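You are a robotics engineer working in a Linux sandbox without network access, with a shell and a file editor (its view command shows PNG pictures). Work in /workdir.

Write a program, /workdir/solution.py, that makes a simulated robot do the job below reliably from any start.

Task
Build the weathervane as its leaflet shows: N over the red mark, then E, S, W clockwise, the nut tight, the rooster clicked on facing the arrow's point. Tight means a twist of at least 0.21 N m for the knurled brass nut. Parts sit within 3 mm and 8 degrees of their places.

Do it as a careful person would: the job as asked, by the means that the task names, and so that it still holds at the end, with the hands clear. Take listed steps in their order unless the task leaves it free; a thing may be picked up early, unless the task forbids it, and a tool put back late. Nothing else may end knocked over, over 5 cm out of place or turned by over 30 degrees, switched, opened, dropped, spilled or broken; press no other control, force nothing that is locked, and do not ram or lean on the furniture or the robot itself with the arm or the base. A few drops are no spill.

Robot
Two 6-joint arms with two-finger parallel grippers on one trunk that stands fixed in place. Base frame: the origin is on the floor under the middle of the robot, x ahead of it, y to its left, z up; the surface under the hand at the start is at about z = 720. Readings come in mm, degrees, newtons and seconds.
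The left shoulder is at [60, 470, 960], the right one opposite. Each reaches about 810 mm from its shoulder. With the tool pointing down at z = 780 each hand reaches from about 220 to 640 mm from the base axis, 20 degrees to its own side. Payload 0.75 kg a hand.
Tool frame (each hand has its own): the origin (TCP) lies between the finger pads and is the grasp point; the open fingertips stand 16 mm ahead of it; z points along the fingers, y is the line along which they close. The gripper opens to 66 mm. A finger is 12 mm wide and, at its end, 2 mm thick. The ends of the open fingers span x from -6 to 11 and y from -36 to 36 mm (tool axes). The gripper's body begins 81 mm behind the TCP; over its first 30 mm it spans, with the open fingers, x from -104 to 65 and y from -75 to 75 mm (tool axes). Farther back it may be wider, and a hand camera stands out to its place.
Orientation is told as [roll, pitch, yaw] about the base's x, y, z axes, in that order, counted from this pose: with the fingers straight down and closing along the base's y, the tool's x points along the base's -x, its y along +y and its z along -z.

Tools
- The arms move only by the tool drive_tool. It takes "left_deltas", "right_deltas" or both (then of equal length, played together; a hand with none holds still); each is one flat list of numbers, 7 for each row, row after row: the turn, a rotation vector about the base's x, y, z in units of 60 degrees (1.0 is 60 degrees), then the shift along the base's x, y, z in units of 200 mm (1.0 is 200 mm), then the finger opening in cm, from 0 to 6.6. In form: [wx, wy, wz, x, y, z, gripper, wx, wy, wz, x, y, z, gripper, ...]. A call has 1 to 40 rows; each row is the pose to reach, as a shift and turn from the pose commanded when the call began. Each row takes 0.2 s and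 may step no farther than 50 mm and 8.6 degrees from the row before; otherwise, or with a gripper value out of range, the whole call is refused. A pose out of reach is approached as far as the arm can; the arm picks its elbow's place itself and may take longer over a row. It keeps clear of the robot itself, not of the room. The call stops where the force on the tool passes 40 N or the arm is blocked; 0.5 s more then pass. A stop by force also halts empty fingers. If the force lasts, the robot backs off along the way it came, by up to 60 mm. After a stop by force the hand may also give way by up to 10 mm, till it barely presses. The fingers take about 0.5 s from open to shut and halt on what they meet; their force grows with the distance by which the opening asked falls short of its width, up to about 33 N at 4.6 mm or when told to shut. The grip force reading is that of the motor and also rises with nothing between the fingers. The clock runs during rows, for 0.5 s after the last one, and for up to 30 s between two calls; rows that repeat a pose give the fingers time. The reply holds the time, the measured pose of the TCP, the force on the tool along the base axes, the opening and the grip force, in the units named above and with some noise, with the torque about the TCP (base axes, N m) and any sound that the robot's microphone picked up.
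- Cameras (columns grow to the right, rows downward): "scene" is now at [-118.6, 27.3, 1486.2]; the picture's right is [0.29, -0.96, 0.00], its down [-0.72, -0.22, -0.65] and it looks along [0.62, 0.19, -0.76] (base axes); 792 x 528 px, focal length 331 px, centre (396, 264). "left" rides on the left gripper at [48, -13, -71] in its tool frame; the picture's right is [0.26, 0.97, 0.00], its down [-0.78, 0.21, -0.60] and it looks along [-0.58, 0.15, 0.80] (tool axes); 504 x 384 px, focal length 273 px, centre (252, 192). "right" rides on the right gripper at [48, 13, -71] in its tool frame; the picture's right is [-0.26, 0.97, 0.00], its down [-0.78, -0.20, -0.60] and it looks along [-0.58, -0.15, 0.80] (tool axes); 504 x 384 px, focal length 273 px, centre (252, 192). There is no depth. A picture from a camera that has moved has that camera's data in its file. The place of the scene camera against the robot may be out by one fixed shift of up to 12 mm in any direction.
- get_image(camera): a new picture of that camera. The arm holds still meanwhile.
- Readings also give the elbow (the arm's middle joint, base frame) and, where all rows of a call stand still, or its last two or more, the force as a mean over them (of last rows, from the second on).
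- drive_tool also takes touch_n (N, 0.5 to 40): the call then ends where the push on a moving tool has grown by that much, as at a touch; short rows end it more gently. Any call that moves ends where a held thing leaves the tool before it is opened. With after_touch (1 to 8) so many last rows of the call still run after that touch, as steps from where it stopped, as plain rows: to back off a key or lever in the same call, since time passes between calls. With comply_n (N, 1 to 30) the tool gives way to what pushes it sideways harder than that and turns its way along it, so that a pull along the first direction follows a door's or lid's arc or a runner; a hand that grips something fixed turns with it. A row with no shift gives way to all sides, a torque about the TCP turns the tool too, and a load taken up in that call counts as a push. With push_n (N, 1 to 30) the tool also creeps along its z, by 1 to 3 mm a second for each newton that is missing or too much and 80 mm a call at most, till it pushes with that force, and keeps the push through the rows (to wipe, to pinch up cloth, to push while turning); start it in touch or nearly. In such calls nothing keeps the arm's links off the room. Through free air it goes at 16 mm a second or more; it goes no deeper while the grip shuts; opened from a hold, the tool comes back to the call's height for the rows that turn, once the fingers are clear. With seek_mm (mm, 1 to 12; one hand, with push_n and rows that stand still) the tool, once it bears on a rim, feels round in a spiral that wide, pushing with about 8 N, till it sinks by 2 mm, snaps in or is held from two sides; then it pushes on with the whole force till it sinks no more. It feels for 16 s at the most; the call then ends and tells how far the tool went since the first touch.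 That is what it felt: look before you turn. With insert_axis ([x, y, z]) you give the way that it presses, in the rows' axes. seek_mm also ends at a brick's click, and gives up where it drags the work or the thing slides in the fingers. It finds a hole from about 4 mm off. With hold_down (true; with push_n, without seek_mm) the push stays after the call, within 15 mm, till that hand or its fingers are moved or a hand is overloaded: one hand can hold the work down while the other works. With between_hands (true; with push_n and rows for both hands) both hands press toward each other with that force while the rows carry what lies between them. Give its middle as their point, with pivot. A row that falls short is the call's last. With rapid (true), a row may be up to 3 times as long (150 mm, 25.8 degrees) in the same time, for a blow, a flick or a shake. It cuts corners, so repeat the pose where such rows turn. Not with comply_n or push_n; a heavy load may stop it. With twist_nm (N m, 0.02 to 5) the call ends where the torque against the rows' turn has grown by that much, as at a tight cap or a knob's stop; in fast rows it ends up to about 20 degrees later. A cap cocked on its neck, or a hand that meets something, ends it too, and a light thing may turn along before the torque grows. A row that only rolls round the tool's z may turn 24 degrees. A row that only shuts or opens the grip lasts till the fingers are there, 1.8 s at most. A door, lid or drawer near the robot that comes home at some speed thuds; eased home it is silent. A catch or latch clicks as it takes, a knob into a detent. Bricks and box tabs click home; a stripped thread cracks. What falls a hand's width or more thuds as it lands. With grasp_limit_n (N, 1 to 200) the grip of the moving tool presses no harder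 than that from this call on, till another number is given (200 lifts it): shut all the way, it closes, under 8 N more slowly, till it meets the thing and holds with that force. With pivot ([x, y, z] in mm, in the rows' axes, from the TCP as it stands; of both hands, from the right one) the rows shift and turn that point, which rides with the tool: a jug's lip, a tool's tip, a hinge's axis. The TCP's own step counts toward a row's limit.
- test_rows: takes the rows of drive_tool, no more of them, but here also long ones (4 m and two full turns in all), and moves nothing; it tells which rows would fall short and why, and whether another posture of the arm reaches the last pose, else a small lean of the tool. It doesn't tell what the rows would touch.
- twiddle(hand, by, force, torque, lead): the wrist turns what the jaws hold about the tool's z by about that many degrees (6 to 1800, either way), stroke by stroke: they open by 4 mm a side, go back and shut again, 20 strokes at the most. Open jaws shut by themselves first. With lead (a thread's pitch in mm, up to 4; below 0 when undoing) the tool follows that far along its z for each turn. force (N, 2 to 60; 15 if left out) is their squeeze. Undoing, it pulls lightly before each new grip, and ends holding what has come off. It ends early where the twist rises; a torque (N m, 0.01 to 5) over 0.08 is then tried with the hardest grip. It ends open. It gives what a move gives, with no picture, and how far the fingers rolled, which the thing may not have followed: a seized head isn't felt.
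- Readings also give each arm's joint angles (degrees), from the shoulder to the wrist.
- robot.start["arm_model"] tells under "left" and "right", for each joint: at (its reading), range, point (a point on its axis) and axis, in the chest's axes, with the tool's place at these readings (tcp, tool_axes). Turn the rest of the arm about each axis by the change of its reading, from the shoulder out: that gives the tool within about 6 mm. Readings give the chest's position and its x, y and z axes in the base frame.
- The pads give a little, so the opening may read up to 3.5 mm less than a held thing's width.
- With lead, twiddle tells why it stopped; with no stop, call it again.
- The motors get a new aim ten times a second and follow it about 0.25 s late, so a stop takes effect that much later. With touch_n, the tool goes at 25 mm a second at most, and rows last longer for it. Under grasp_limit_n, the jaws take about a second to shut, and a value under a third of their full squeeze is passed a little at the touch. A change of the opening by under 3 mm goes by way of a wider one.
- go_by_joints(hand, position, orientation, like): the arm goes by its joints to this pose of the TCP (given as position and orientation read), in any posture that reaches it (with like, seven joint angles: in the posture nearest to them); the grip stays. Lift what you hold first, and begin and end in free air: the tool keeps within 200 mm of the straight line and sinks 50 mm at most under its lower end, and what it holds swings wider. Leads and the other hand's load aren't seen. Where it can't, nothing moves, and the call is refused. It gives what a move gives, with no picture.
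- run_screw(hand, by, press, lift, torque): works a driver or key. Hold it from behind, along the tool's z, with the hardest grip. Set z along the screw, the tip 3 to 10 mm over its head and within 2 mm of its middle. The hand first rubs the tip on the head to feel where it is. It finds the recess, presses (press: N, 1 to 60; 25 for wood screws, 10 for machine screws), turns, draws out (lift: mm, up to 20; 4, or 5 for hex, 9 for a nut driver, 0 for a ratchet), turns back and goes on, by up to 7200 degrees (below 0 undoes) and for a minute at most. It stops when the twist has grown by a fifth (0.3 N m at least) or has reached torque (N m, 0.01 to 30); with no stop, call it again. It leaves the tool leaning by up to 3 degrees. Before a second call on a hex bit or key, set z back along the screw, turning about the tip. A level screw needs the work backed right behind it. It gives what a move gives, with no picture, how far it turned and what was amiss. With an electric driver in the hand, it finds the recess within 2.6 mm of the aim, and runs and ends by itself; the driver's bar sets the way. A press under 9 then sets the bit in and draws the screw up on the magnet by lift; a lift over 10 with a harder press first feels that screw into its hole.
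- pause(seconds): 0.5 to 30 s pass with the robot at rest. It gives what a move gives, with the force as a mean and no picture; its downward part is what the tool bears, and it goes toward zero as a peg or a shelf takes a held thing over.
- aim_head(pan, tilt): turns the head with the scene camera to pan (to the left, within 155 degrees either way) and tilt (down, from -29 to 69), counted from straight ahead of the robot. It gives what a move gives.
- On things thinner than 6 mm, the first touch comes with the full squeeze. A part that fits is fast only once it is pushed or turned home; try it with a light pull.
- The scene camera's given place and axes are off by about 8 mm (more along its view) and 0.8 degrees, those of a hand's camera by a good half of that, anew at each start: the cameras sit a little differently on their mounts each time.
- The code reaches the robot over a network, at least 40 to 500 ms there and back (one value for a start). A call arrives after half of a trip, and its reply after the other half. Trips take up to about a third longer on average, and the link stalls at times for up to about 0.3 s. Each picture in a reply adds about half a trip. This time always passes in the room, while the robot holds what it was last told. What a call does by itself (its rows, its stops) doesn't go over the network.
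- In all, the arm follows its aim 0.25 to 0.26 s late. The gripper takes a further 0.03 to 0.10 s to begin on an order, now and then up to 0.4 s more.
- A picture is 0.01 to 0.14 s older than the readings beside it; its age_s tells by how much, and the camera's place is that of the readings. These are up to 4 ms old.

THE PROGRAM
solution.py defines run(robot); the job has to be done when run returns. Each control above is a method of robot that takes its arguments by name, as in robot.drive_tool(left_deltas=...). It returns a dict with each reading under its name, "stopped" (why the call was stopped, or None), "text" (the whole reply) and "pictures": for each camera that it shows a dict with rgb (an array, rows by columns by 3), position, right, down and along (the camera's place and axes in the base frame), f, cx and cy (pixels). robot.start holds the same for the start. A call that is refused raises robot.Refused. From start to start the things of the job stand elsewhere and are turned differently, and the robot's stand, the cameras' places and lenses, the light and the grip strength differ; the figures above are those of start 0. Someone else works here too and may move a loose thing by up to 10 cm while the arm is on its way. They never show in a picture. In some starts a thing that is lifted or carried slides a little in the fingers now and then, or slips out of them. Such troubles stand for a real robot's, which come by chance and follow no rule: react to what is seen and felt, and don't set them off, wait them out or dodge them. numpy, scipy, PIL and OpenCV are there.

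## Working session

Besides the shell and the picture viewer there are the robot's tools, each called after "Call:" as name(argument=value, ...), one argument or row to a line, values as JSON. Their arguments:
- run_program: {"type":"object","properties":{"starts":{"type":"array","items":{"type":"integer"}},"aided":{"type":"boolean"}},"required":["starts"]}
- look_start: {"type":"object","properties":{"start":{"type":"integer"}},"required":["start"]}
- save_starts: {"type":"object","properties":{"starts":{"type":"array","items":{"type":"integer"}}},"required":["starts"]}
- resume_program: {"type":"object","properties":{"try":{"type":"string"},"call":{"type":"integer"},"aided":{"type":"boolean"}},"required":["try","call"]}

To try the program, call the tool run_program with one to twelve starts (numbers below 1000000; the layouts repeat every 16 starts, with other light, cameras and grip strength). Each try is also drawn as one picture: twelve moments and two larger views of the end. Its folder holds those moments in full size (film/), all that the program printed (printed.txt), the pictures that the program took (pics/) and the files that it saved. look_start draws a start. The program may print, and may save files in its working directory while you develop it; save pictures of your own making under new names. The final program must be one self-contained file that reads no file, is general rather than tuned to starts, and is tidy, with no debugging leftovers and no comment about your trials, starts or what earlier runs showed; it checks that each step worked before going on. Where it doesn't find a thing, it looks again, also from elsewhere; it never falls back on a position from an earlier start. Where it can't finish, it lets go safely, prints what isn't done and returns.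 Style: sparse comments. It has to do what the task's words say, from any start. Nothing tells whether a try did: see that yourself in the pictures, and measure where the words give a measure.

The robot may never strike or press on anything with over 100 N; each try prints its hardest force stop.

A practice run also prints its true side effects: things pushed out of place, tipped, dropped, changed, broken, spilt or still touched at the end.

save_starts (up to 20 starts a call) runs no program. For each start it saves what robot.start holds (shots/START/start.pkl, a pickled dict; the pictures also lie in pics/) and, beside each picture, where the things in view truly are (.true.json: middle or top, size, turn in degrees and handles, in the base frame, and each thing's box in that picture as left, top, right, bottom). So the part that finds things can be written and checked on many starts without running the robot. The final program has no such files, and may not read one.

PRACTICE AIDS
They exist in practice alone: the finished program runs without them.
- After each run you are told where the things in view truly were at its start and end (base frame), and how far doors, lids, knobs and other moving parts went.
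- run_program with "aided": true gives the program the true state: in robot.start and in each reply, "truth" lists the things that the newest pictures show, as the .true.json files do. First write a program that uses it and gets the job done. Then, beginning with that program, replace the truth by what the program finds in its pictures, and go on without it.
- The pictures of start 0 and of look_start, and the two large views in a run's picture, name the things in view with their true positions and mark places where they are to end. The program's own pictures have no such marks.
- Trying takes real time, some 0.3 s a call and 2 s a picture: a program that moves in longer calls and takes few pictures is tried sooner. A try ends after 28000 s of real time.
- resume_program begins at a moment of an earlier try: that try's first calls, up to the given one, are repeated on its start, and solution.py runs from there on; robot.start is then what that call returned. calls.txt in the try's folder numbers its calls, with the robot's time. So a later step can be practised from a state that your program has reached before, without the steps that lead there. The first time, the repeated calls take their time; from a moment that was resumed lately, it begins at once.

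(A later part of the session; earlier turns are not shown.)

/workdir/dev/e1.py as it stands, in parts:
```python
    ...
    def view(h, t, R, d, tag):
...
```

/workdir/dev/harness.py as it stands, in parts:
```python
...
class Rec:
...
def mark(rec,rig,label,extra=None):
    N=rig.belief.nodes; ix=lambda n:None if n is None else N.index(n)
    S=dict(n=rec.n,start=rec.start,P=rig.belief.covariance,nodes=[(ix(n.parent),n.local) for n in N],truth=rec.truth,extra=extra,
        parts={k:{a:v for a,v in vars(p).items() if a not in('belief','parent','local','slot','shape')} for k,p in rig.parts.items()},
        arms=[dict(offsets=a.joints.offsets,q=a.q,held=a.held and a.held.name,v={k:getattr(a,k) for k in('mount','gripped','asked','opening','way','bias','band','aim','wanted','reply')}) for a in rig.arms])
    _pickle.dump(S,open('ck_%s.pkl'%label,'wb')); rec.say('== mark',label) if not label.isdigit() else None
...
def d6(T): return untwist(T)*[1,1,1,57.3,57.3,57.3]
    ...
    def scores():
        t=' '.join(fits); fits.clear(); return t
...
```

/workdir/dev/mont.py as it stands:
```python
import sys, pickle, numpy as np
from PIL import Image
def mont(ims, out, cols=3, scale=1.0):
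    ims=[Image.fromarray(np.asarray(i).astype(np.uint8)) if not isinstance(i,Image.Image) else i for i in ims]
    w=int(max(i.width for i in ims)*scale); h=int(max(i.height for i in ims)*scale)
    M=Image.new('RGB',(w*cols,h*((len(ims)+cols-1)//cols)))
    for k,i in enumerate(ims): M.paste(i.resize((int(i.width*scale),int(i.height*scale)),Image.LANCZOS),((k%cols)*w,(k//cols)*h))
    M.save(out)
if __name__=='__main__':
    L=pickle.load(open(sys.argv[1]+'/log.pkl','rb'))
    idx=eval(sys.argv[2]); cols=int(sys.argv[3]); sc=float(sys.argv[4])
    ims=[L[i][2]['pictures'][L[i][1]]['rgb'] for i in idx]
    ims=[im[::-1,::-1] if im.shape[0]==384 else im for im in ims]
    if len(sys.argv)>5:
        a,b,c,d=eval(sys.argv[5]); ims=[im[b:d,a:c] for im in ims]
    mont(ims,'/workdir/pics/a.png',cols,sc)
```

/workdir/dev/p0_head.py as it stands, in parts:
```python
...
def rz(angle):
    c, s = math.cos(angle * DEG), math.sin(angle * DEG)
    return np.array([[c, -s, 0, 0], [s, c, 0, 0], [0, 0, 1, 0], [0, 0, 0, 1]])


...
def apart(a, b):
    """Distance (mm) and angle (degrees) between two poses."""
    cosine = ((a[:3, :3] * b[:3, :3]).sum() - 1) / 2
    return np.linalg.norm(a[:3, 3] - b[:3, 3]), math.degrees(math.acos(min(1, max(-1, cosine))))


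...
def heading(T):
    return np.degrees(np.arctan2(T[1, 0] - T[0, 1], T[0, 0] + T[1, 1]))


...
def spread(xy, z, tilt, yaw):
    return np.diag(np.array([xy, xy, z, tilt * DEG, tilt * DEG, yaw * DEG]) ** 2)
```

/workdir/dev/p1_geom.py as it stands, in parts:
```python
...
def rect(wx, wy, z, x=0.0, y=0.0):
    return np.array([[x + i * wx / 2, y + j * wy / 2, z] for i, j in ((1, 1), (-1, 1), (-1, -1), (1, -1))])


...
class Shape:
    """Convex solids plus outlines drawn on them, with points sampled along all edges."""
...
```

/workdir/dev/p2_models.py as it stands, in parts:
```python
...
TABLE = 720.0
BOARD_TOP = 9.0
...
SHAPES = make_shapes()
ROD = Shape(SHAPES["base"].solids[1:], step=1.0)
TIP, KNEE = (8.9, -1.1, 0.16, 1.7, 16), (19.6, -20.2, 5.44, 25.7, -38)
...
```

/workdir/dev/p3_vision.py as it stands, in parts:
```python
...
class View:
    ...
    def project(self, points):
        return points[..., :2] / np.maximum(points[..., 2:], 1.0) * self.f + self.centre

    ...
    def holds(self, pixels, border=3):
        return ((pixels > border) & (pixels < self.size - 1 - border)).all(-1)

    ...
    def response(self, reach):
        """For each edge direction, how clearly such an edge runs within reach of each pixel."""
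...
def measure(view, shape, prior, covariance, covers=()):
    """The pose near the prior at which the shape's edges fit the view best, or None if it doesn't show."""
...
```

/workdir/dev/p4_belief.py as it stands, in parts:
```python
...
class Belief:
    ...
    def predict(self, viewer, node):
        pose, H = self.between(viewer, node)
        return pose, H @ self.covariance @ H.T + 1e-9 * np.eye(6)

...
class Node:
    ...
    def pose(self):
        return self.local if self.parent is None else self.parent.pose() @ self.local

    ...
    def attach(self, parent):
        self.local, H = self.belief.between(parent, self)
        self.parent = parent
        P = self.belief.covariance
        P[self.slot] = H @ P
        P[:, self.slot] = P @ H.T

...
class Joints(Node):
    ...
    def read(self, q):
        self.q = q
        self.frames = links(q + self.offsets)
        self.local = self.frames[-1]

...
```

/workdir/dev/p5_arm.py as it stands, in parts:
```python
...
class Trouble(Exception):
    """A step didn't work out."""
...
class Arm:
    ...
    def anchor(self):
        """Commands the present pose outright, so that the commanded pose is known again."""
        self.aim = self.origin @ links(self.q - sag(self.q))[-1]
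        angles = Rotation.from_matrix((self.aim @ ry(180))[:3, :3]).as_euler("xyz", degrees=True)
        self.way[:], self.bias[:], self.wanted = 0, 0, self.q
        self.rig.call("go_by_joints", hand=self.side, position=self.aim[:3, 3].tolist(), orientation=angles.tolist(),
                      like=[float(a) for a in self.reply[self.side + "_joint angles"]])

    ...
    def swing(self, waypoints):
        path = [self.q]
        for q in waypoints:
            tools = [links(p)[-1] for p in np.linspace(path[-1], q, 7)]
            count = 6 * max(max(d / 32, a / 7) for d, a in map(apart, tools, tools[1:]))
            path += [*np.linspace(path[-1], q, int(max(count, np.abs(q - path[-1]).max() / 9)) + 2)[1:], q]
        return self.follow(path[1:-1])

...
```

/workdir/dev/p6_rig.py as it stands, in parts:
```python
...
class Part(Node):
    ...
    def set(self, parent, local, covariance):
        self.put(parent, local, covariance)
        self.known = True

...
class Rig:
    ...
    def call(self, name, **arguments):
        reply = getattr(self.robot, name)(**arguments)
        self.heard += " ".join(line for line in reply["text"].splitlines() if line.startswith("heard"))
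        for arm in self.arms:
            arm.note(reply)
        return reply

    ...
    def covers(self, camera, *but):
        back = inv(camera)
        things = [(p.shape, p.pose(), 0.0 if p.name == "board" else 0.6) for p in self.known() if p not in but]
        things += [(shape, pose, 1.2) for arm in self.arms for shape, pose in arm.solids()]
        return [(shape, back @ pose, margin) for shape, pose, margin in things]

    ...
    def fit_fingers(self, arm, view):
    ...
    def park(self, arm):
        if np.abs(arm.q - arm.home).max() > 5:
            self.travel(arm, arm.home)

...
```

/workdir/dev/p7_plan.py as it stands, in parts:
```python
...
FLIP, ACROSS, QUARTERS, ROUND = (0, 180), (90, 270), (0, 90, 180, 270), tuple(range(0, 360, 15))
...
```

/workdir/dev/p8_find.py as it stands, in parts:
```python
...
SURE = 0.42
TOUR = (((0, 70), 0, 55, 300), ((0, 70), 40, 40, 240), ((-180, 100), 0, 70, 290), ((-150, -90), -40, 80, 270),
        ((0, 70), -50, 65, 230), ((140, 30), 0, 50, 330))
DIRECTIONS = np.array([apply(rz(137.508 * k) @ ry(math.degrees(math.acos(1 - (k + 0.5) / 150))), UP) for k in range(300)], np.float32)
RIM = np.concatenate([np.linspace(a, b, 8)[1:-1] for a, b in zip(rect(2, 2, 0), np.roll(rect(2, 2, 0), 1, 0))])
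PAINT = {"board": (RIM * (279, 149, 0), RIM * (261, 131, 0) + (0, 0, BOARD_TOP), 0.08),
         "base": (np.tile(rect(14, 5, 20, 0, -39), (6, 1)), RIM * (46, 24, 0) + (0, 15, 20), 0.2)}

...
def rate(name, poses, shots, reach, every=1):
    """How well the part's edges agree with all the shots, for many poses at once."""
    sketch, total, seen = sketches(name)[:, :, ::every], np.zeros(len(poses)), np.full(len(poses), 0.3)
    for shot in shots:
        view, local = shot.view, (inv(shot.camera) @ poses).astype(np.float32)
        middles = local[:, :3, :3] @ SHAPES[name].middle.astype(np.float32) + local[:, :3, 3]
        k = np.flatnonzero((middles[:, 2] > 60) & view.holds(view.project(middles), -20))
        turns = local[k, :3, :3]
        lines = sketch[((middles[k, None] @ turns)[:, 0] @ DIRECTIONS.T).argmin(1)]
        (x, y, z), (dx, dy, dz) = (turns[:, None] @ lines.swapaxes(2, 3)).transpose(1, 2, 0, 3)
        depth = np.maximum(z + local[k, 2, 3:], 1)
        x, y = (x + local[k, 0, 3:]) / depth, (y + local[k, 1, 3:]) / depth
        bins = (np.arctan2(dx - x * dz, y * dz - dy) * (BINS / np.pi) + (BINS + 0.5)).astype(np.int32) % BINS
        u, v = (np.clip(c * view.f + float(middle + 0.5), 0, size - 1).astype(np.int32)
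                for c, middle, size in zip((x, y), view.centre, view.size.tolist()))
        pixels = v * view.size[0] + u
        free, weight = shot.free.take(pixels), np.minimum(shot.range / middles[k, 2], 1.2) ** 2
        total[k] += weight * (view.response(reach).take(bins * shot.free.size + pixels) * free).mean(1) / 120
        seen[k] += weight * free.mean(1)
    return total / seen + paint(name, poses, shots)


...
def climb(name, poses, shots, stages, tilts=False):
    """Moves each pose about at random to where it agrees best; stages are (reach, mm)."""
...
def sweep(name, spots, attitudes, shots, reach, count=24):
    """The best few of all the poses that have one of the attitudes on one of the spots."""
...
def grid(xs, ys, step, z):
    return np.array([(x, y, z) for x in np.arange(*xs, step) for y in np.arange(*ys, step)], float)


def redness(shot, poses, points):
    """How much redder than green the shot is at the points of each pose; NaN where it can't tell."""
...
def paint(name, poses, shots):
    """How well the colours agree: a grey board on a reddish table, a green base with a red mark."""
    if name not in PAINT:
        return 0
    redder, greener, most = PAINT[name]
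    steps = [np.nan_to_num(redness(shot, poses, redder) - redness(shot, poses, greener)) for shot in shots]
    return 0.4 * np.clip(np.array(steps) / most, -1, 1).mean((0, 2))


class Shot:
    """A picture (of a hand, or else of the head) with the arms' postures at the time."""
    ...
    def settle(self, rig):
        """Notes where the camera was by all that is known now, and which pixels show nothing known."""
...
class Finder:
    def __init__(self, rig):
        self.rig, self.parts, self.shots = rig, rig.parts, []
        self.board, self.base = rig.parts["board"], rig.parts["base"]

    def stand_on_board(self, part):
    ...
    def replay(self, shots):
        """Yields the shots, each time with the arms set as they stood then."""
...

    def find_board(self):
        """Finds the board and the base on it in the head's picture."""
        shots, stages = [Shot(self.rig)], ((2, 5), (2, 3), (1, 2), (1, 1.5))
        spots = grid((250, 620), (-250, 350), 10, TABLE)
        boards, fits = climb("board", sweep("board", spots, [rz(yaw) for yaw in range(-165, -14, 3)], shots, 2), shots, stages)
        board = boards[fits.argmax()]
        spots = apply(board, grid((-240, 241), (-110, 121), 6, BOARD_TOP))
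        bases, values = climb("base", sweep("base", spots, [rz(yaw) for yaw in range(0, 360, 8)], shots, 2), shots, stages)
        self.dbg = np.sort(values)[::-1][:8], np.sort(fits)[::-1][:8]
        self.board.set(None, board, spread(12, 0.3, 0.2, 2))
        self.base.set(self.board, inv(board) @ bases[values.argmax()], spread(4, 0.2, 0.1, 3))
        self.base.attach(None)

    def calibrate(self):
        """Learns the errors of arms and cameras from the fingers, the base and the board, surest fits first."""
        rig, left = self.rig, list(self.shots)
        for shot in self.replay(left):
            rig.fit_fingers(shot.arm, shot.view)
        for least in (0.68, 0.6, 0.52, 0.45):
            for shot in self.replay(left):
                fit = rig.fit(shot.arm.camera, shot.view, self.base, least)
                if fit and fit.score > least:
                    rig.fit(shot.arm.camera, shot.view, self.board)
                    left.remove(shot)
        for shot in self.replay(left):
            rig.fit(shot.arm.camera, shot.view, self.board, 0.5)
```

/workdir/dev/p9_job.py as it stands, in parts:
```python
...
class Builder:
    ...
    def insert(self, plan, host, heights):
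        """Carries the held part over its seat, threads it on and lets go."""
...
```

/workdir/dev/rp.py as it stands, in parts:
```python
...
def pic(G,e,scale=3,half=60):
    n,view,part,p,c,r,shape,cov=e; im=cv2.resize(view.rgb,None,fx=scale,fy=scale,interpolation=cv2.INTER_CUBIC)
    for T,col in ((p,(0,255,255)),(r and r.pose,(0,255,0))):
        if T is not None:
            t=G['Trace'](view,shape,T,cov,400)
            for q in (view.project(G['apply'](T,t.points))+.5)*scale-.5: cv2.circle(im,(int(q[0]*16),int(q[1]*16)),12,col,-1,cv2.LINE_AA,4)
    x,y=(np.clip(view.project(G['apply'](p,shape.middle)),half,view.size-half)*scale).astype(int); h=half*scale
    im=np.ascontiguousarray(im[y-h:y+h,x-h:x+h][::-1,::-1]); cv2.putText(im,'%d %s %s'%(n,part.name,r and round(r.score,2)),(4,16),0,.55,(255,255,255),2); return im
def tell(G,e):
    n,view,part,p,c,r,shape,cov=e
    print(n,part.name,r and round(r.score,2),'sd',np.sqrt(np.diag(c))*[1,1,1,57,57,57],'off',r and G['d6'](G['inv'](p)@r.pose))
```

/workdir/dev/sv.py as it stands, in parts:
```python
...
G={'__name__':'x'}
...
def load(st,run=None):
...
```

View /workdir/pics/a.png

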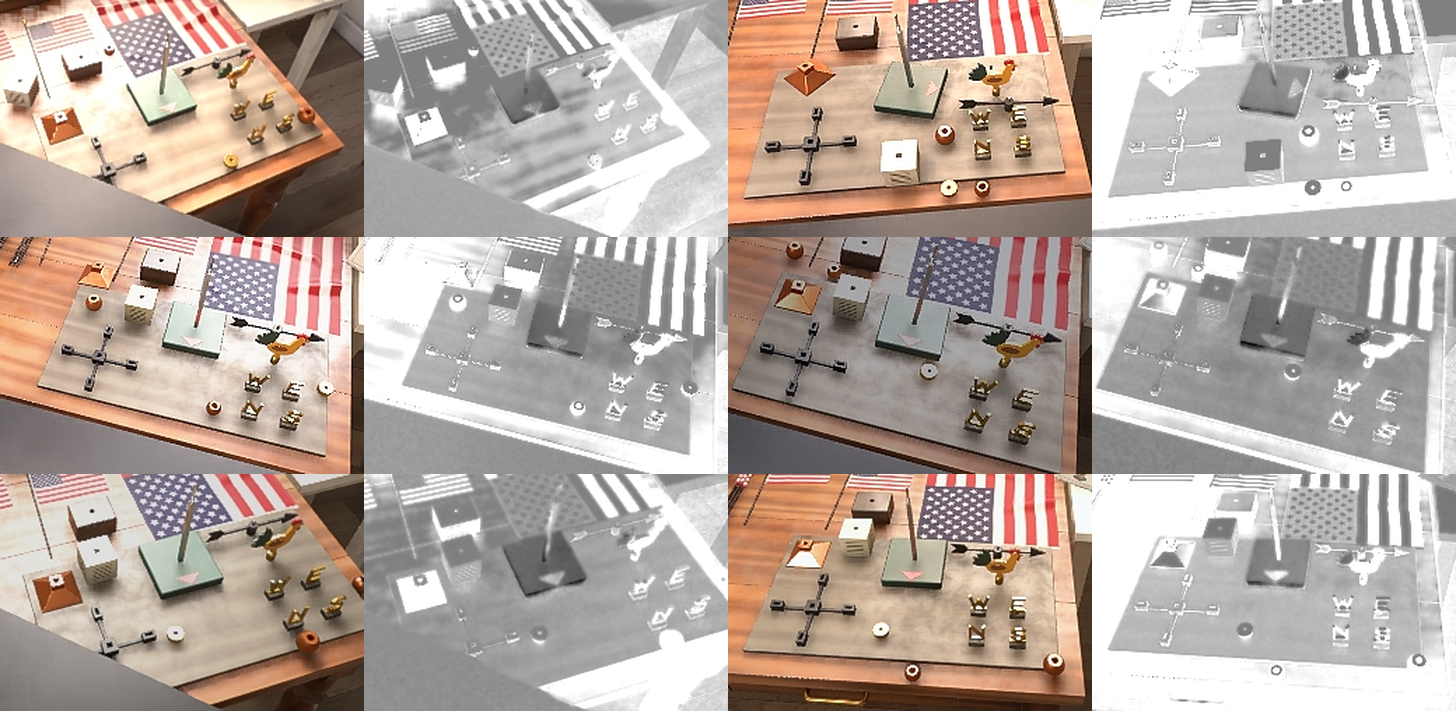

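```bash
cd /workdir/dev && python3 - <<'E'
s=open('p8_find.py').read()
s=s.replace('''PAINT = {"board": (RIM * (279, 149, 0), RIM * (261, 131, 0) + (0, 0, BOARD_TOP), 0.08),
         "base": (np.tile(rect(14, 5, 20, 0, -39), (6, 1)), RIM * (46, 24, 0) + (0, 15, 20), 0.2)}''',
'''PAINT = {"board": (RIM * (279, 149, 0), RIM * (261, 131, 0) + (0, 0, BOARD_TOP), 0.05),
         "base": (RIM * (85, 85, 0), RIM * (45, 45, 0) + (0, 0, 20), 0.03)}''')
s=s.replace("a green base with a red mark","a green base on the board")
s=s.replace("range(0, 360, 8)], shots, 2), shots, stages)","range(0, 90, 6)], shots, 2), shots, stages)")
a=s.index('    def calibrate')
s=s[:a]+'''    def calibrate(self):
        """Learns the errors of arms and cameras from the fingers and the base, surest fits first."""
        rig, left = self.rig, list(self.shots)
        for shot in self.replay(left):
            rig.fit_fingers(shot.arm, shot.view)
        for least in (0.7, 0.62, 0.54, 0.46):
            for shot in self.replay(left):
                fit = rig.fit(shot.arm.camera, shot.view, self.base, least, UNMARKED)
                self.dbg.append(fit and int(100*fit.score))
                if fit and fit.score > least:
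                    left.remove(shot)
            self.dbg.append('|')

    def refresh(self):
        for shot in self.replay(self.shots):
            shot.settle(self.rig)

    def refine(self, part, least=SURE):
        """Fits the part in every shot, and returns the scores."""
        fits = [self.rig.fit(shot.arm.camera, shot.view, part, least) for shot in self.replay(self.shots)]
        return [fit.score for fit in fits if fit]

    def fix_board(self):
        """Finds the board anew in the hands' shots, and the side of the base that has the red mark."""
        board, base, self.board.known, self.base.known = self.board.pose(), self.base.pose(), False, False
        self.refresh()
        poses = np.array([base @ rz(turn) for turn in QUARTERS])
        red = np.array([redness(shot, poses, rect(14, 5, 20, 0, -39)).mean(1) for shot in self.shots])
        red = np.nansum(red - red.mean(1, keepdims=True), 0)
        spots = grid((-60, 61), (-60, 61), 5, base[2, 3] - BOARD_TOP) + (*board[:2, 3], 0)
        boards = sweep("board", spots, [rz(heading(board) + turn) for turn in np.arange(-6, 6.1, 1.5)], self.shots, 4)
        boards, values = climb("board", boards, self.shots, ((4, 4), (2, 2), (2, 1)))
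        self.dbg += [red, np.sort(values)[::-1][:8]]
        self.board.set(self.base, inv(base) @ boards[values.argmax()], spread(2.5, 0.3, 0.2, 0.6))
        self.board.attach(None)
        self.base.set(self.board, inv(self.board.pose()) @ poses[red.argmax()], spread(2.5, 0.2, 0.1, 1))
        self.base.attach(None)
        self.dbg += [np.round(self.refine(self.base),2), np.round(self.refine(self.board),2)]
'''
open('p8_find.py','w').write(s)
s=open('p2_models.py').read()
s=s.replace('ROD = Shape(','UNMARKED = Shape(SHAPES["base"].solids, step=2.0)\nROD = Shape(')
open('p2_models.py','w').write(s)
E
cat > d1.py <<'E'
from sv import *
inv,apply,ps=G['inv'],G['apply'],G['ps']; np.set_printoptions(precision=2)
for st in map(int,sys.argv[1:]):
    rig,f,T,sc=load(st); t=time.time(); f.find_board()
    e=lambda k:G['d6'](inv(T[k])@rig.parts[k].pose())[[0,1,2,5]].round(1)
    print(st,'%.0fs'%(time.time()-t),'board',e('board'),'base',e('base'),f.dbg[0][:5],flush=True)
    f.dbg=[]; f.calibrate(); f.fix_board()
    print('   %.0fs'%(time.time()-t),'board',e('board'),'base',e('base'),*f.dbg,flush=True)
    os.makedirs('/tmp/cal',exist_ok=True); os.chdir('/tmp/cal'); rec=G['Rec'](rig.robot); G['mark'](rec,rig,str(st))
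E
(python3 d1.py 0 1 2 3 4 5 6 7 > /tmp/o1 2>&1 & python3 d1.py 8 9 10 11 12 13 14 15 > /tmp/o2 2>&1; wait); cat /tmp/o1 /tmp/o2 | sed 's/ 0\./ ./g;s/\[0\./[./g'
```

```text
0 9s board [23.8 12.4  .   .6] base [22.2 10.7  .  90. ] [.64 .64 .64 .64 .64]
   23s board [ 1.5 -1.9 -0.2  .3] base [ .9 -1.7  .1  .3] 80 75 75 84 73 73 76 75 67 None 69 71 | 67 None 68 | None | None | [-0.78 -0.65 -0.83  2.25] [.51 .5  .34 .33 .25 .24 .24 .24] [.81 .77 .75 .84 .74 .73 .75 .76 .65 .69 .73] [.67 .75 .67 .7  .62 .68 .58 .64 .83 .66 .6  .66]
1 7s board [15.8 13.1  .   .2] base [13.3 16.4  .  88.9] [.72 .72 .72 .72 .72]
   21s board [-3.9 -0.4 -0.2  .6] base [-4.6 -0.9  .   .6] 78 76 66 81 74 72 83 75 69 86 74 77 | 66 69 | | | [-0.67 -0.49 -0.66  1.82] [.53 .52 .33 .3  .29 .29 .29 .29] [.79 .77 .69 .82 .74 .72 .84 .76 .71 .87 .75 .77] [.84 .59 .71 .79 .68 .62 .64 .58 .78 .68 .7  .66]
2 7s board [ 99.3 146.7   .  -87.1] base [-17.1  11.6   .   92.7] [.7  .7  .58 .53 .52]
   21s board [111.9 128.9  -0.3 -89.4] base [-0.4 -2.4 -0.2  .5] 80 82 74 80 72 70 71 69 None 73 76 65 | 72 80 65 | | | [-0.46 -0.07 -0.57  1.1 ] [.24 .22 .21 .2  .2  .2  .2  .2 ] [.78 .81 .74 .81 .72 .71 .71 .68 .8  .73 .76 .66] [.18 .21 .25 .26 .3  .24 .26 .41 .26 .45 .19 .26]
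3 7s board [-2.  -9.1  .  -0. ] base [-2.9 -9.1  .  90.1] [.71 .71 .71 .71 .71]
   20s board [-1.5  7.4  .3 -0.5] base [-2.7  9.   .4  .2] 72 72 70 None 71 82 77 70 75 84 67 66 | None 67 65 | None | None | [-0.73 -0.51 -0.77  2.01] [.52 .52 .43 .34 .34 .24 .24 .24] [.77 .73 .73 .71 .82 .8  .72 .76 .84 .65 .66] [.68 .78 .83 .81 .76 .7  .65 .63 .86 .67 .71 .86]
4 6s board [-4.2 15.8  .   .1] base [16.3  8.1  .  92. ] [.76 .76 .74 .74 .74]
   19s board [1.1 6.9 .1 . ] base [6.5 .4 .1 .2] 68 66 71 None 68 77 64 71 76 63 66 71 | 67 66 None 68 65 63 65 | None | None | [-0.46 -0.28 -0.53  1.27] [.48 .48 .35 .35 .34 .33 .21 .2 ] [.68 .64 .74 .69 .68 .65 .71 .76 .64 .64 .68] [.56 .57 .69 .74 .66 .56 .58 .71 .83 .58 .82 .66]
5 6s board [ 4.9  5.2  .  -1.2] base [   3.2    7.8    .  -179.6] [.71 .7  .7  .7  .7 ]
   21s board [ 2.4  4.  -0.  -0.7] base [ 1.6  4.2 -0.  -0.5] 74 70 65 None 75 72 74 70 73 78 69 76 | 64 None 68 | None | None | [-0.14 -0.45  .99 -0.4 ] [.54 .44 .35 .35 .35 .26 .26 .26] [.75 .69 .63 .76 .71 .75 .72 .75 .77 .64 .78] [.74 .74 .8  .83 .72 .64 .6  .61 .79 .61 .62 .63]
6 6s board [4.5 3.7 .  .5] base [  4.6 -11.4   .   93.5] [.69 .68 .68 .68 .68]
   18s board [-1.2  3.7 -0.5  . ] base [-0.7  3.3 -0.1 -0. ] 75 82 71 None 71 75 74 74 77 None 72 78 | None None | None None | None None | [-0.72 -0.48 -0.75  1.94] [.58 .56 .44 .38 .37 .37 .36 .32] [.79 .82 .71 .72 .78 .75 .76 .77 .73 .79] [.75 .57 .72 .78 .75 .61 .65 .67 .66 .69 .79 .75]
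7 4s board [-9.  13.2  .  -0.8] base [-11.5  11.2   .  178.6] [.65 .65 .65 .65 .65]
   15s board [-5.   3.6 -0.3  .2] base [-5.9  3.5 -0.1  .3] 83 77 74 None 70 81 71 70 63 60 64 77 | None 62 59 66 | None 59 | None | [-0.5  -0.78  2.01 -0.72] [.51 .48 .38 .36 .34 .33 .27 .27] [.83 .77 .75 .68 .81 .73 .71 .65 .6  .64 .78] [.62 .76 .86 .73 .86 .63 .55 .56 .91 .59 .74 .46]
8 9s board [-10.8   3.6   .    1.8] base [-13.2   .4   .   92.9] [.71 .71 .71 .71 .71]
   23s board [-5.8  1.8 -0.   1. ] base [-7.   1.2  .   1. ] 79 76 70 90 74 71 73 75 74 None 73 66 | 78 66 | | | [-0.66 -0.44 -0.61  1.72] [.54 .41 .36 .35 .34 .31 .3  .28] [.79 .77 .71 .91 .75 .71 .75 .74 .75 .79 .73 .66] [.71 .7  .66 .68 .79 .71 .55 .53 .69 .68 .74 .69]
9 8s board [41.5  6.   .  -0. ] base [-4.4 11.3  .  88.7] [.79 .79 .79 .79 .79]
   20s board [-5.8  5.9 -0.1  .5] base [-6.7  5.7  .1  .6] 75 80 69 None 70 79 72 75 82 80 72 79 | 68 None | None | None | [-0.32 -0.23 -0.41  .96] [.51 .44 .43 .38 .27 .27 .27 .27] [.74 .79 .69 .7  .78 .72 .78 .84 .8  .72 .79] [.79 .6  .67 .78 .63 .58 .56 .75 .88 .64 .5  .76]
10 7s board [10.7 11.4  .   1.5] base [14.3 -6.7  .  -2.7] [.75 .72 .72 .68 .56]
   13s board [-3.7  1.6  .   . ] base [-0.   5.   .1 -0.1] 77 77 79 84 73 68 | 68 | | | [ 1.01 -0.33 -0.31 -0.38] [.45 .45 .38 .38 .38 .38 .38 .38] [.73 .79 .8  .84 .72 .68] [.7  .66 .73 .7  .81 .64]
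11 7s board [-11.9  -2.2   .    .2] base [-12.   -1.9   .  179.1] [.7  .69 .69 .69 .69]
   20s board [-5.6  1.6  .2  .6] base [-6.2  1.9  .2  .6] 72 76 68 71 76 72 73 66 75 None 66 75 | 65 67 78 65 | | | [-0.12 -0.54  1.14 -0.49] [.47 .42 .35 .33 .33 .29 .23 .23] [.73 .75 .62 .72 .76 .72 .74 .69 .73 .78 .64 .74] [.66 .59 .75 .78 .78 .65 .54 .72 .85 .63 .71 .59]
12 7s board [ 7.4 21.5  .   .2] base [ 9.7 22.   .  90.1] [.68 .6  .6  .52 .51]
   13s board [-1.   8.4 -0.1  .6] base [-1.2  7.  -0.2  .5] 77 68 70 79 77 71 | 69 | | | [-0.5  -0.22 -0.5   1.21] [.48 .48 .36 .33 .33 .33 .33 .33] [.77 .7  .71 .79 .77 .73] [.73 .68 .83 .68 .69 .54]
13 5s board [11.   9.8  .   .2] base [11.5  8.   .  84.7] [.71 .69 .62 .59 .59]
   10s board [ 4.4  2.9 -0.2 -0.4] base [ 3.6  2.3  .1 -0.2] 76 75 79 None 72 71 | None | None | None | [-0.35  .07 -0.33  .61] [.42 .41 .39 .37 .37 .37 .37 .37] [.75 .8  .78 .72 .72] [.66 .65 .76 .65 .76 .59]
14 6s board [.2 .5 .  .8] base [ -1.5  -0.9   .  179.9] [.75 .74 .72 .67 .64]
   15s board [-3.9  4.1  .   .5] base [-3.6 -4.7  .1  .2] 66 79 61 81 76 74 | 66 60 | 60 | | [-0.16 -0.16  .5  -0.17] [.46 .35 .32 .32 .31 .31 .31 .31] [.65 .8  .6  .81 .75 .75] [.64 .72 .73 .64 .81 .68]
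15 8s board [24.2 -6.9  .  -0.1] base [15.9 -5.1  .  88.8] [.74 .73 .72 .69 .67]
   23s board [-2.5  1.8  .4  .6] base [-2.6  2.1  .4  .6] 76 80 76 77 75 73 52 65 31 None 54 66 | 52 65 47 None 66 67 | 67 76 69 | | [-0.62 -0.32 -0.63  1.57] [.45 .44 .38 .36 .27 .27 .27 .27] [.77 .81 .75 .77 .72 .74 .68 .66 .76 .71 .66 .7 ] [.68 .76 .68 .52 .79 .67 .64 .73 .62 .63 .68 .48]
```

```bash
cd /workdir/dev && cat > /tmp/v.py <<'E'
import sys; sys.path.insert(0,'/workdir/dev')
from sv import *
globals().update({k:v for k,v in G.items() if k[0]!='_'}); np.set_printoptions(precision=2)
for st in map(int,sys.argv[1:]):
    rig,f,T,sc=load(st); shots, stages = [Shot(rig)], ((2, 5), (2, 3), (1, 2), (1, 1.5)); t=time.time()
    spots = grid((250, 700), (-300, 400), 7, TABLE+9)
    bases, values = climb("base", sweep("base", spots, [rz(yaw) for yaw in range(0, 90, 7)], shots, 2), shots, stages)
    base=bases[values.argmax()]; far=np.linalg.norm(bases[:,:2,3]-base[:2,3],axis=1)>25
    spots = grid((250, 620), (-250, 350), 10, TABLE)
    B, fits = climb("board", sweep("board", spots, [rz(yaw) for yaw in range(-165, -14, 3)], shots, 2,60), shots, stages)
    v=shots[0].view; busy=v.response(2).max(0)/120; P=grid((-255,256),(-125,126),10,9)
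    def inner(b):
        u,w=np.clip(v.project(apply(inv(v.told)@b,P)).round(),0,v.size-1).astype(int).T; fr=shots[0].free[w,u]>0
        return busy[w,u][fr].mean(),fr.mean()
    I=np.array([inner(b) for b in B]); good=np.array([apart(b,T['board'])[0]<60 and apart(b,T['board'])[1]<5 for b in B])
    k=fits[good].argmax(); j=np.argsort(-fits[~good])[:3]
    print(st,'base err %.0f %.2f next %.2f'%(apart(base,T['base'])[0],values.max(),values[far].max()),'true %.2f'%fits[good][k],I[good][k],'false',[(round(fits[~good][i],2),I[~good][i].round(2).tolist(),int(apart(B[~good][i],T['board'])[0]),int(apart(B[~good][i],T['board'])[1])) for i in j],'%.0f'%(time.time()-t),flush=True)
E
(python3 /tmp/v.py 0 1 2 4 5 9 > /tmp/o1 2>&1 & python3 /tmp/v.py 10 12 13 14 15 > /tmp/o2 2>&1; wait); cat /tmp/o1 /tmp/o2 | sed 's/np.float64//g'
```

```text
0 base err 25 0.64 next 0.41 true 0.64 [0.28 1.  ] false [((0.38), [0.29, 1.0], 22, 6), ((0.34), [0.29, 1.0], 33, 9), ((0.33), [0.31, 0.98], 64, 4)] 11
1 base err 21 0.73 next 0.50 true 0.68 [0.32 1.  ] false [((0.48), [0.31, 1.0], 95, 1), ((0.43), [0.32, 1.0], 19, 7), ((0.43), [0.34, 1.0], 6, 5)] 9
2 base err 21 0.70 next 0.31 true 0.42 [0.33 0.86] false [((0.43), [0.46, 1.0], 177, 87), ((0.41), [0.32, 0.97], 173, 89), ((0.39), [0.48, 1.0], 195, 89)] 9
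4 base err 17 0.76 next 0.52 true 0.61 [0.34 1.  ] false [((0.44), [0.34, 1.0], 83, 0), ((0.4), [0.25, 1.0], 219, 2), ((0.37), [0.36, 1.0], 7, 5)] 9
5 base err 11 0.71 next 0.45 true 0.58 [0.32 1.  ] false [((0.39), [0.33, 1.0], 16, 7), ((0.39), [0.34, 1.0], 32, 6), ((0.38), [0.33, 1.0], 15, 7)] 7
9 base err 12 0.79 next 0.60 true 0.58 [0.31 1.  ] false [((0.39), [0.34, 1.0], 23, 5), ((0.37), [0.41, 1.0], 115, 74), ((0.34), [0.36, 1.0], 47, 20)] 5
10 base err 15 0.75 next 0.44 true 0.50 [0.34 0.97] false [((0.44), [0.48, 1.0], 191, 91), ((0.42), [0.44, 1.0], 168, 89), ((0.41), [0.31, 1.0], 211, 0)] 10
12 base err 24 0.67 next 0.43 true 0.58 [0.29 0.94] false [((0.55), [0.48, 1.0], 204, 89), ((0.54), [0.48, 1.0], 203, 89), ((0.51), [0.48, 1.0], 205, 88)] 9
13 base err 13 0.73 next 0.45 true 0.55 [0.35 0.97] false [((0.41), [0.49, 1.0], 276, 6), ((0.4), [0.43, 1.0], 151, 90), ((0.39), [0.35, 0.98], 14, 5)] 9
14 base err 2 0.75 next 0.35 true 0.53 [0.32 0.95] false [((0.47), [0.51, 1.0], 186, 88), ((0.43), [0.46, 1.0], 149, 90), ((0.42), [0.46, 1.0], 147, 91)] 9
Traceback (most recent call last):
  File "/tmp/v.py", line 17, in <module>
    print(st,'base err %.0f %.2f next %.2f'%(apart(base,T['base'])[0],values.max(),values[far].max()),'true %.2f'%fits[good][k],I[good][k],'false',[(round(fits[~good][i],2),I[~good][i].round(2).tolist(),int(apart(B[~good][i],T['board'])[0]),int(apart(B[~good][i],T['board'])[1])) for i in j],'%.0f'%(time.time()-t),flush=True)
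                                                                                   ~~~~~~~~~~~~~~~^^
ValueError: zero-size array to reduction operation maximum which has no identity
```

```bash
cd /workdir/dev && python3 - <<'E'
s=open('p8_find.py').read()
a=s.index('    def find_board'); 
s=s[:a]+'''    def refresh(self, shots):
        for shot in self.replay(shots):
            shot.settle(self.rig)

    def refine(self, part, shots, least=SURE):
        """Fits the part in every shot, and returns the scores."""
        fits = [self.rig.fit(shot.arm.camera, shot.view, part, least) for shot in self.replay(shots)]
        return [fit.score for fit in fits if fit]

    def find_base(self):
        """Finds the base in the head's picture, turning the head if need be."""
        spots = grid((250, 700), (-300, 400), 7, TABLE + BOARD_TOP)
        for pan, tilt in ((None, None), (0, 52), (25, 55), (-20, 55)):
            if tilt:
                self.rig.call("aim_head", pan=pan, tilt=tilt)
            shots = [Shot(self.rig)]
            poses = sweep("base", spots, [rz(yaw) for yaw in range(0, 90, 7)], shots, 2)
            poses, values = climb("base", poses, shots, ((2, 5), (2, 3), (1, 2), (1, 1.5)))
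            if values.max() > 0.5:
                self.base.set(None, poses[values.argmax()], spread(12, 0.3, 0.2, 3))
                return shots[0]
        raise Trouble("the base is nowhere to be seen")

    def find_board(self, shots):
        """Finds the board under the base; its long side faces the robot."""
        base = self.base.pose()
        spots = grid((-200, 201), (-240, 241), 9, -BOARD_TOP) + base[:3, 3]
        poses = sweep("board", spots, [rz(yaw) for yaw in np.arange(-165, -14, 2.5)], shots, 4, 40)
        poses, values = climb("board", poses, shots, ((4, 5), (4, 3), (2, 2), (2, 1)))
        far=np.array([apart(p,poses[values.argmax()])[0]>25 for p in poses]); self.dbg+=['board %.2f next %.2f'%(values.max(),values[far].max(initial=0))]
        self.board.set(self.base, inv(base) @ poses[values.argmax()], spread(3, 0.3, 0.2, 0.8))
        self.board.attach(None)

    def calibrate(self, shots):
        """Learns the errors of arms and cameras from the fingers and the base, surest fits first."""
        rig, left = self.rig, list(shots)
        for shot in self.replay(left):
            rig.fit_fingers(shot.arm, shot.view)
        for least in (0.7, 0.62, 0.54):
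            for shot in self.replay(left):
                fit = rig.fit(shot.arm.camera, shot.view, self.base, least, UNMARKED)
                self.dbg.append(fit and int(100*fit.score))
                if fit and fit.score > least:
                    left.remove(shot)
        return [shot for shot in shots if shot not in left]

    def find_mark(self):
        """Turns the base's model by quarters so that its mark lies where the shots show red."""
        self.base.known = False
        self.refresh(self.shots)
        poses = np.array([self.base.pose() @ rz(turn) for turn in QUARTERS])
        red = np.array([redness(shot, poses, rect(14, 5, 20, 0, -39)).mean(1) for shot in self.shots])
        red = np.nansum(red - red.mean(1, keepdims=True), 0)
        self.base.set(self.board, inv(self.board.pose()) @ poses[red.argmax()], spread(1, 0.2, 0.1, 0.5))
        self.base.attach(None)

    def tour(self, stops):
        for arm in self.rig.arms:
            for (x, y), *direction in stops:
                self.visit(arm, apply(self.board.pose(), (x * arm.sign, y, 30)), *direction)
            self.rig.park(arm)

    def survey(self):
        rig = self.rig
        for arm in rig.arms:
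            arm.anchor()
            arm.swing([arm.home])
        overview = self.find_base()
        first = self.base.pose()
        self.find_board([overview])
        rig.searching = True
        for arm in rig.arms:
            self.visit(arm, apply(first, (0, 0, 20)), 0, 55, 300)
            rig.park(arm)
        shots, self.board.known = self.calibrate(self.shots), False
        self.refresh(shots)
        overview.camera = self.base.pose() @ inv(first) @ overview.camera
        self.find_board([overview, *shots])
        count = len(self.shots)
        self.tour(TOUR)
        self.calibrate(self.shots[count:])
        self.refine(self.board, self.shots)
        self.find_mark()
'''
s=s.replace("TOUR = (((0, 70), 0, 55, 300), ((0, 70), 40, 40, 240), ((-180, 100), 0, 70, 290), ((-150, -90), -40, 80, 270),\n        ((0, 70), -50, 65, 230), ((140, 30), 0, 50, 330))","TOUR = (((0, 70), 40, 40, 240), ((-180, 100), 0, 70, 290), ((-150, -90), -40, 80, 270), ((0, 70), -50, 65, 230), ((140, 30), 0, 50, 330))")
s=s.replace("self.rig, self.parts, self.shots = rig, rig.parts, []\n","self.rig, self.parts, self.shots = rig, rig.parts, []\n        self.dbg=[]\n")
s=s.replace("k = np.flatnonzero((middles[:, 2] > 60) & view.holds(view.project(middles), -20))","k = np.flatnonzero((middles[:, 2] > 60) & view.holds(view.project(middles), -0.7 * SHAPES[name].radius))")
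open('p8_find.py','w').write(s)
E
cat > d1.py <<'E'
from sv import *
inv,apply,ps=G['inv'],G['apply'],G['ps']; np.set_printoptions(precision=2)
for st in map(int,sys.argv[1:]):
    rig,f,T,sc=load(st); t=time.time(); S=f.shots; f.shots=[]
    e=lambda k:G['d6'](inv(inv(T['base'])@T[k])@inv(f.base.pose())@rig.parts[k].pose())[[0,1,2,5]].round(1)
    first=[S[0]]+S[6:7]; rest=[s for s in S if s not in first]
    def visit(arm,*a): f.shots+=[s for s in first if s.arm is arm]
    f.visit=visit; f.tour=lambda stops:f.shots.extend(rest); rig.park=lambda a:0
    for a in rig.arms: a.anchor=lambda:0; a.swing=lambda x:0
    for s in f.replay([S[0]]): P=[(a,a.q) for a in rig.arms]
    f.find_all=lambda:0
    f.survey()
    print(st,'%.0fs'%(time.time()-t),'board',e('board'),*f.dbg,flush=True)
    os.makedirs('/tmp/cal',exist_ok=True); os.chdir('/tmp/cal'); rec=G['Rec'](rig.robot); G['mark'](rec,rig,str(st))
E
(python3 d1.py 0 1 2 3 4 5 6 7 > /tmp/o1 2>&1 & python3 d1.py 8 9 10 11 12 13 14 15 > /tmp/o2 2>&1; wait); cat /tmp/o1 /tmp/o2 | sed 's/ 0\./ ./g;s/\[0\./[./g'
```

```text
0 37s board [ .7 -0.4 -0.3 -0.1] board .75 next .54 80 77 board .56 next .39 75 75 84 74 73 75 67 None 69 72 66 None 68 None
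1 34s board [-0.   .3 -0.2 -0. ] board .77 next .63 78 83 board .60 next .48 76 66 82 73 72 75 69 86 73 77 66 69
2 38s board [ .4  .2 -0.  -0. ] board .52 next .49 78 71 board .41 next .33 82 68 80 74 72 70 81 73 75 65 70 64
3 37s board [ .7 -1.4 -0.1 -0.6] board .82 next .55 72 78 board .60 next .44 71 70 None 71 82 70 75 84 68 66 None 68 65 None
4 34s board [-0.4  .7 -0.2 -0.3] board .72 next .56 68 65 68 66 board .52 next .42 66 69 None 70 74 67 76 63 65 71 66 69 None 71 62 66 None
5 31s board [ 1.6 -0.1  .2 -0.3] board .69 next .58 74 74 board .52 next .37 70 65 None 75 71 70 68 77 68 76 62 None 72 69 None
6 33s board [-0.8  1.2 -0.4 -0.4] board .72 next .57 75 74 board .48 next .36 82 71 None 70 75 74 77 None 72 78 None None None None
7 22s board [ .2 -0.1 -0.4 -0.1] board .72 next .59 83 71 board .53 next .39 77 68 None 69 80 70 63 60 64 77 74 None 69 62 59 65 None 59
8 38s board [ .   .5 -0.1  . ] board .81 next .60 78 74 board .58 next .42 76 70 90 74 70 74 74 None 73 66 78 66
9 34s board [ .3  .3 -0.3 -0.1] board .65 next .63 74 72 board .51 next .44 80 69 None 70 78 74 82 80 72 79 68 None None
10 28s board [.5 1.5 .3 .6] board .60 next .50 76 board .50 next .42 77 80 84 72 66 66
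11 37s board [ .2 -0.4  .2 -0. ] board .75 next .53 71 73 board .52 next .40 75 68 71 76 72 66 75 None 66 75 65 67 78 64
12 24s board [-0.6  1.2 -0.3  . ] board .65 next .56 77 board .56 next .44 68 70 78 77 71 69
13 24s board [ 1.   .9 -0.4 -0.2] board .65 next .51 76 board .48 next .44 75 79 None 71 71 None None
14 24s board [ 1.   .7 -0.1  .1] board .63 next .52 65 65 board .52 next .45 78 59 80 75 74 60 60
15 34s board [12.1 -0.1  .3  .1] board .53 next .48 75 54 54 54 board .48 next .40 80 76 77 74 73 52 63 None 40 64 52 63 76 21 46 29 21 46
```

```bash
cd /workdir/dev && cat > /tmp/v.py <<'E'
import sys; sys.path.insert(0,'/workdir/dev')
from sv import *
from rp import pic,tell
globals().update({k:v for k,v in G.items() if k[0]!='_'}); np.set_printoptions(precision=2)
for st in range(16):
  rig,f,T,sc=load(st); ims=[]
  out=[]
  for s in f.replay(f.shots):
    r=rig.fit_fingers(s.arm,s.view); out.append(int(100*r.score))
  print(st,out,[d6(inv(a.mount)@a.camera.local).round(1).tolist() for a in rig.arms])
f.base.set(None,T['base'],spread(12,.3,.2,3))
for s in f.replay(f.shots[6:]):
    p,c=rig.belief.predict(s.arm.camera,f.base); cov=rig.covers(s.arm.camera.pose(),f.base); r=measure(s.view,UNMARKED,p,c,cov)
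    e=(0,s.view,f.base,p,c,r,UNMARKED,cov); tell(G,e); ims.append(pic(G,e,1,190))
mont(ims,'/workdir/pics/a.png',3,1.1)
E
python3 /tmp/v.py
```

```text
0 [67, 64, 66, 63, 61, 64, 62, 57, 58, 55, 62, 61] [[5.4, 2.0, -2.2, -0.1, -0.3, -0.1], [3.0, 0.9, -8.2, 0.4, 0.1, 0.6]]
1 [69, 63, 68, 65, 63, 65, 66, 56, 61, 61, 65, 65] [[-0.9, -2.3, -2.0, 0.1, -0.1, -0.1], [-5.2, -1.6, -1.3, -0.0, 0.2, 0.0]]
2 [66, 64, 64, 63, 62, 60, 69, 77, 68, 70, 71, 71] [[-0.8, 2.0, -5.3, -0.0, -0.1, -0.0], [-3.0, -1.9, 8.8, -0.2, 0.1, 0.2]]
3 [72, 66, 67, 68, 65, 67, 57, 60, 62, 57, 57, 59] [[1.8, 3.3, 5.3, -0.3, 0.0, -0.0], [1.8, -2.5, -9.2, 0.3, -0.4, 0.1]]
4 [62, 59, 63, 57, 56, 57, 57, 57, 55, 57, 59, 59] [[0.5, 0.9, -4.9, 0.1, -0.2, -0.1], [1.0, 2.0, 0.3, -0.6, 0.3, -0.3]]
5 [65, 63, 65, 59, 64, 56, 66, 65, 65, 57, 60, 62] [[-0.2, 7.6, 1.9, 0.2, 0.0, 0.0], [-4.3, 1.1, -3.7, 0.1, -0.2, 0.5]]
6 [66, 64, 64, 63, 55, 63, 60, 65, 62, 56, 63, 63] [[-0.4, -4.6, -3.4, -0.3, -0.1, 0.1], [0.6, 0.6, -4.9, 0.3, 0.1, 0.2]]
7 [69, 62, 66, 63, 63, 63, 62, 57, 63, 53, 56, 59] [[1.6, 2.8, -5.0, -0.0, -0.2, -0.1], [2.5, -0.6, -7.4, -0.0, 0.1, 0.1]]
8 [65, 61, 65, 62, 62, 61, 66, 57, 59, 56, 61, 62] [[0.6, 2.7, -12.1, -0.2, -0.1, -0.2], [-3.9, -0.8, -5.1, 0.5, -0.0, 0.3]]
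9 [62, 60, 62, 54, 58, 60, 61, 64, 57, 60, 62, 65] [[-2.7, -0.7, -7.5, -0.1, 0.2, -0.0], [1.0, -1.6, -8.0, -0.1, 0.1, 0.0]]
10 [62, 66, 60, 59, 63, 61] [[0.0, 0.0, 0.0, 0.0, 0.0, 0.0], [2.5, 1.5, 0.6, 0.1, -0.1, -0.1]]
11 [65, 64, 66, 61, 63, 61, 64, 64, 61, 53, 60, 61] [[1.1, -2.8, -0.8, 0.5, -0.1, -0.6], [-5.3, -2.5, -3.9, 0.2, 0.0, 0.1]]
12 [61, 67, 59, 60, 61, 61] [[0.0, 0.0, 0.0, 0.0, 0.0, 0.0], [3.0, -3.3, 3.6, -0.2, -0.0, 0.5]]
13 [58, 65, 59, 56, 60, 61] [[0.0, 0.0, 0.0, 0.0, 0.0, 0.0], [2.6, -3.1, -1.8, -0.1, 0.2, 0.3]]
14 [61, 64, 60, 57, 60, 58] [[0.0, 0.0, 0.0, 0.0, 0.0, 0.0], [4.1, 1.9, -2.8, -0.0, -0.4, 0.1]]
15 [65, 67, 65, 66, 65, 63, 57, 65, 53, 54, 60, 61] [[-0.3, -1.5, -1.8, -0.2, -0.4, -0.4], [-0.1, 1.8, -5.6, -0.3, 0.4, 0.4]]
0 base 0.57 sd [20.97 15.21 14.26  1.55  2.63  3.69] off [22.62  5.7  -2.18  0.64  2.75 -7.46]
0 base 0.67 sd [18.59 18.57 15.18  2.33  2.01  3.67] off [  7.93 -16.5  -12.62  -4.29   5.54  -4.2 ]
0 base 0.81 sd [20.32 16.37 15.11  1.6   2.57  3.71] off [ 8.3  27.47  0.79  0.3   5.75 -5.59]
0 base None sd [22.26 16.87 16.29  1.5   2.48  3.81] off None
0 base 0.66 sd [20.23 17.58 15.25  1.8   2.48  3.68] off [-10.    -1.03  30.99  -1.37   7.59  -0.85]
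0 base 0.72 sd [20.96 19.04 15.21  2.28  2.05  3.68] off [ 15.36 -18.35 -20.72  -3.7    4.36  -3.99]
```

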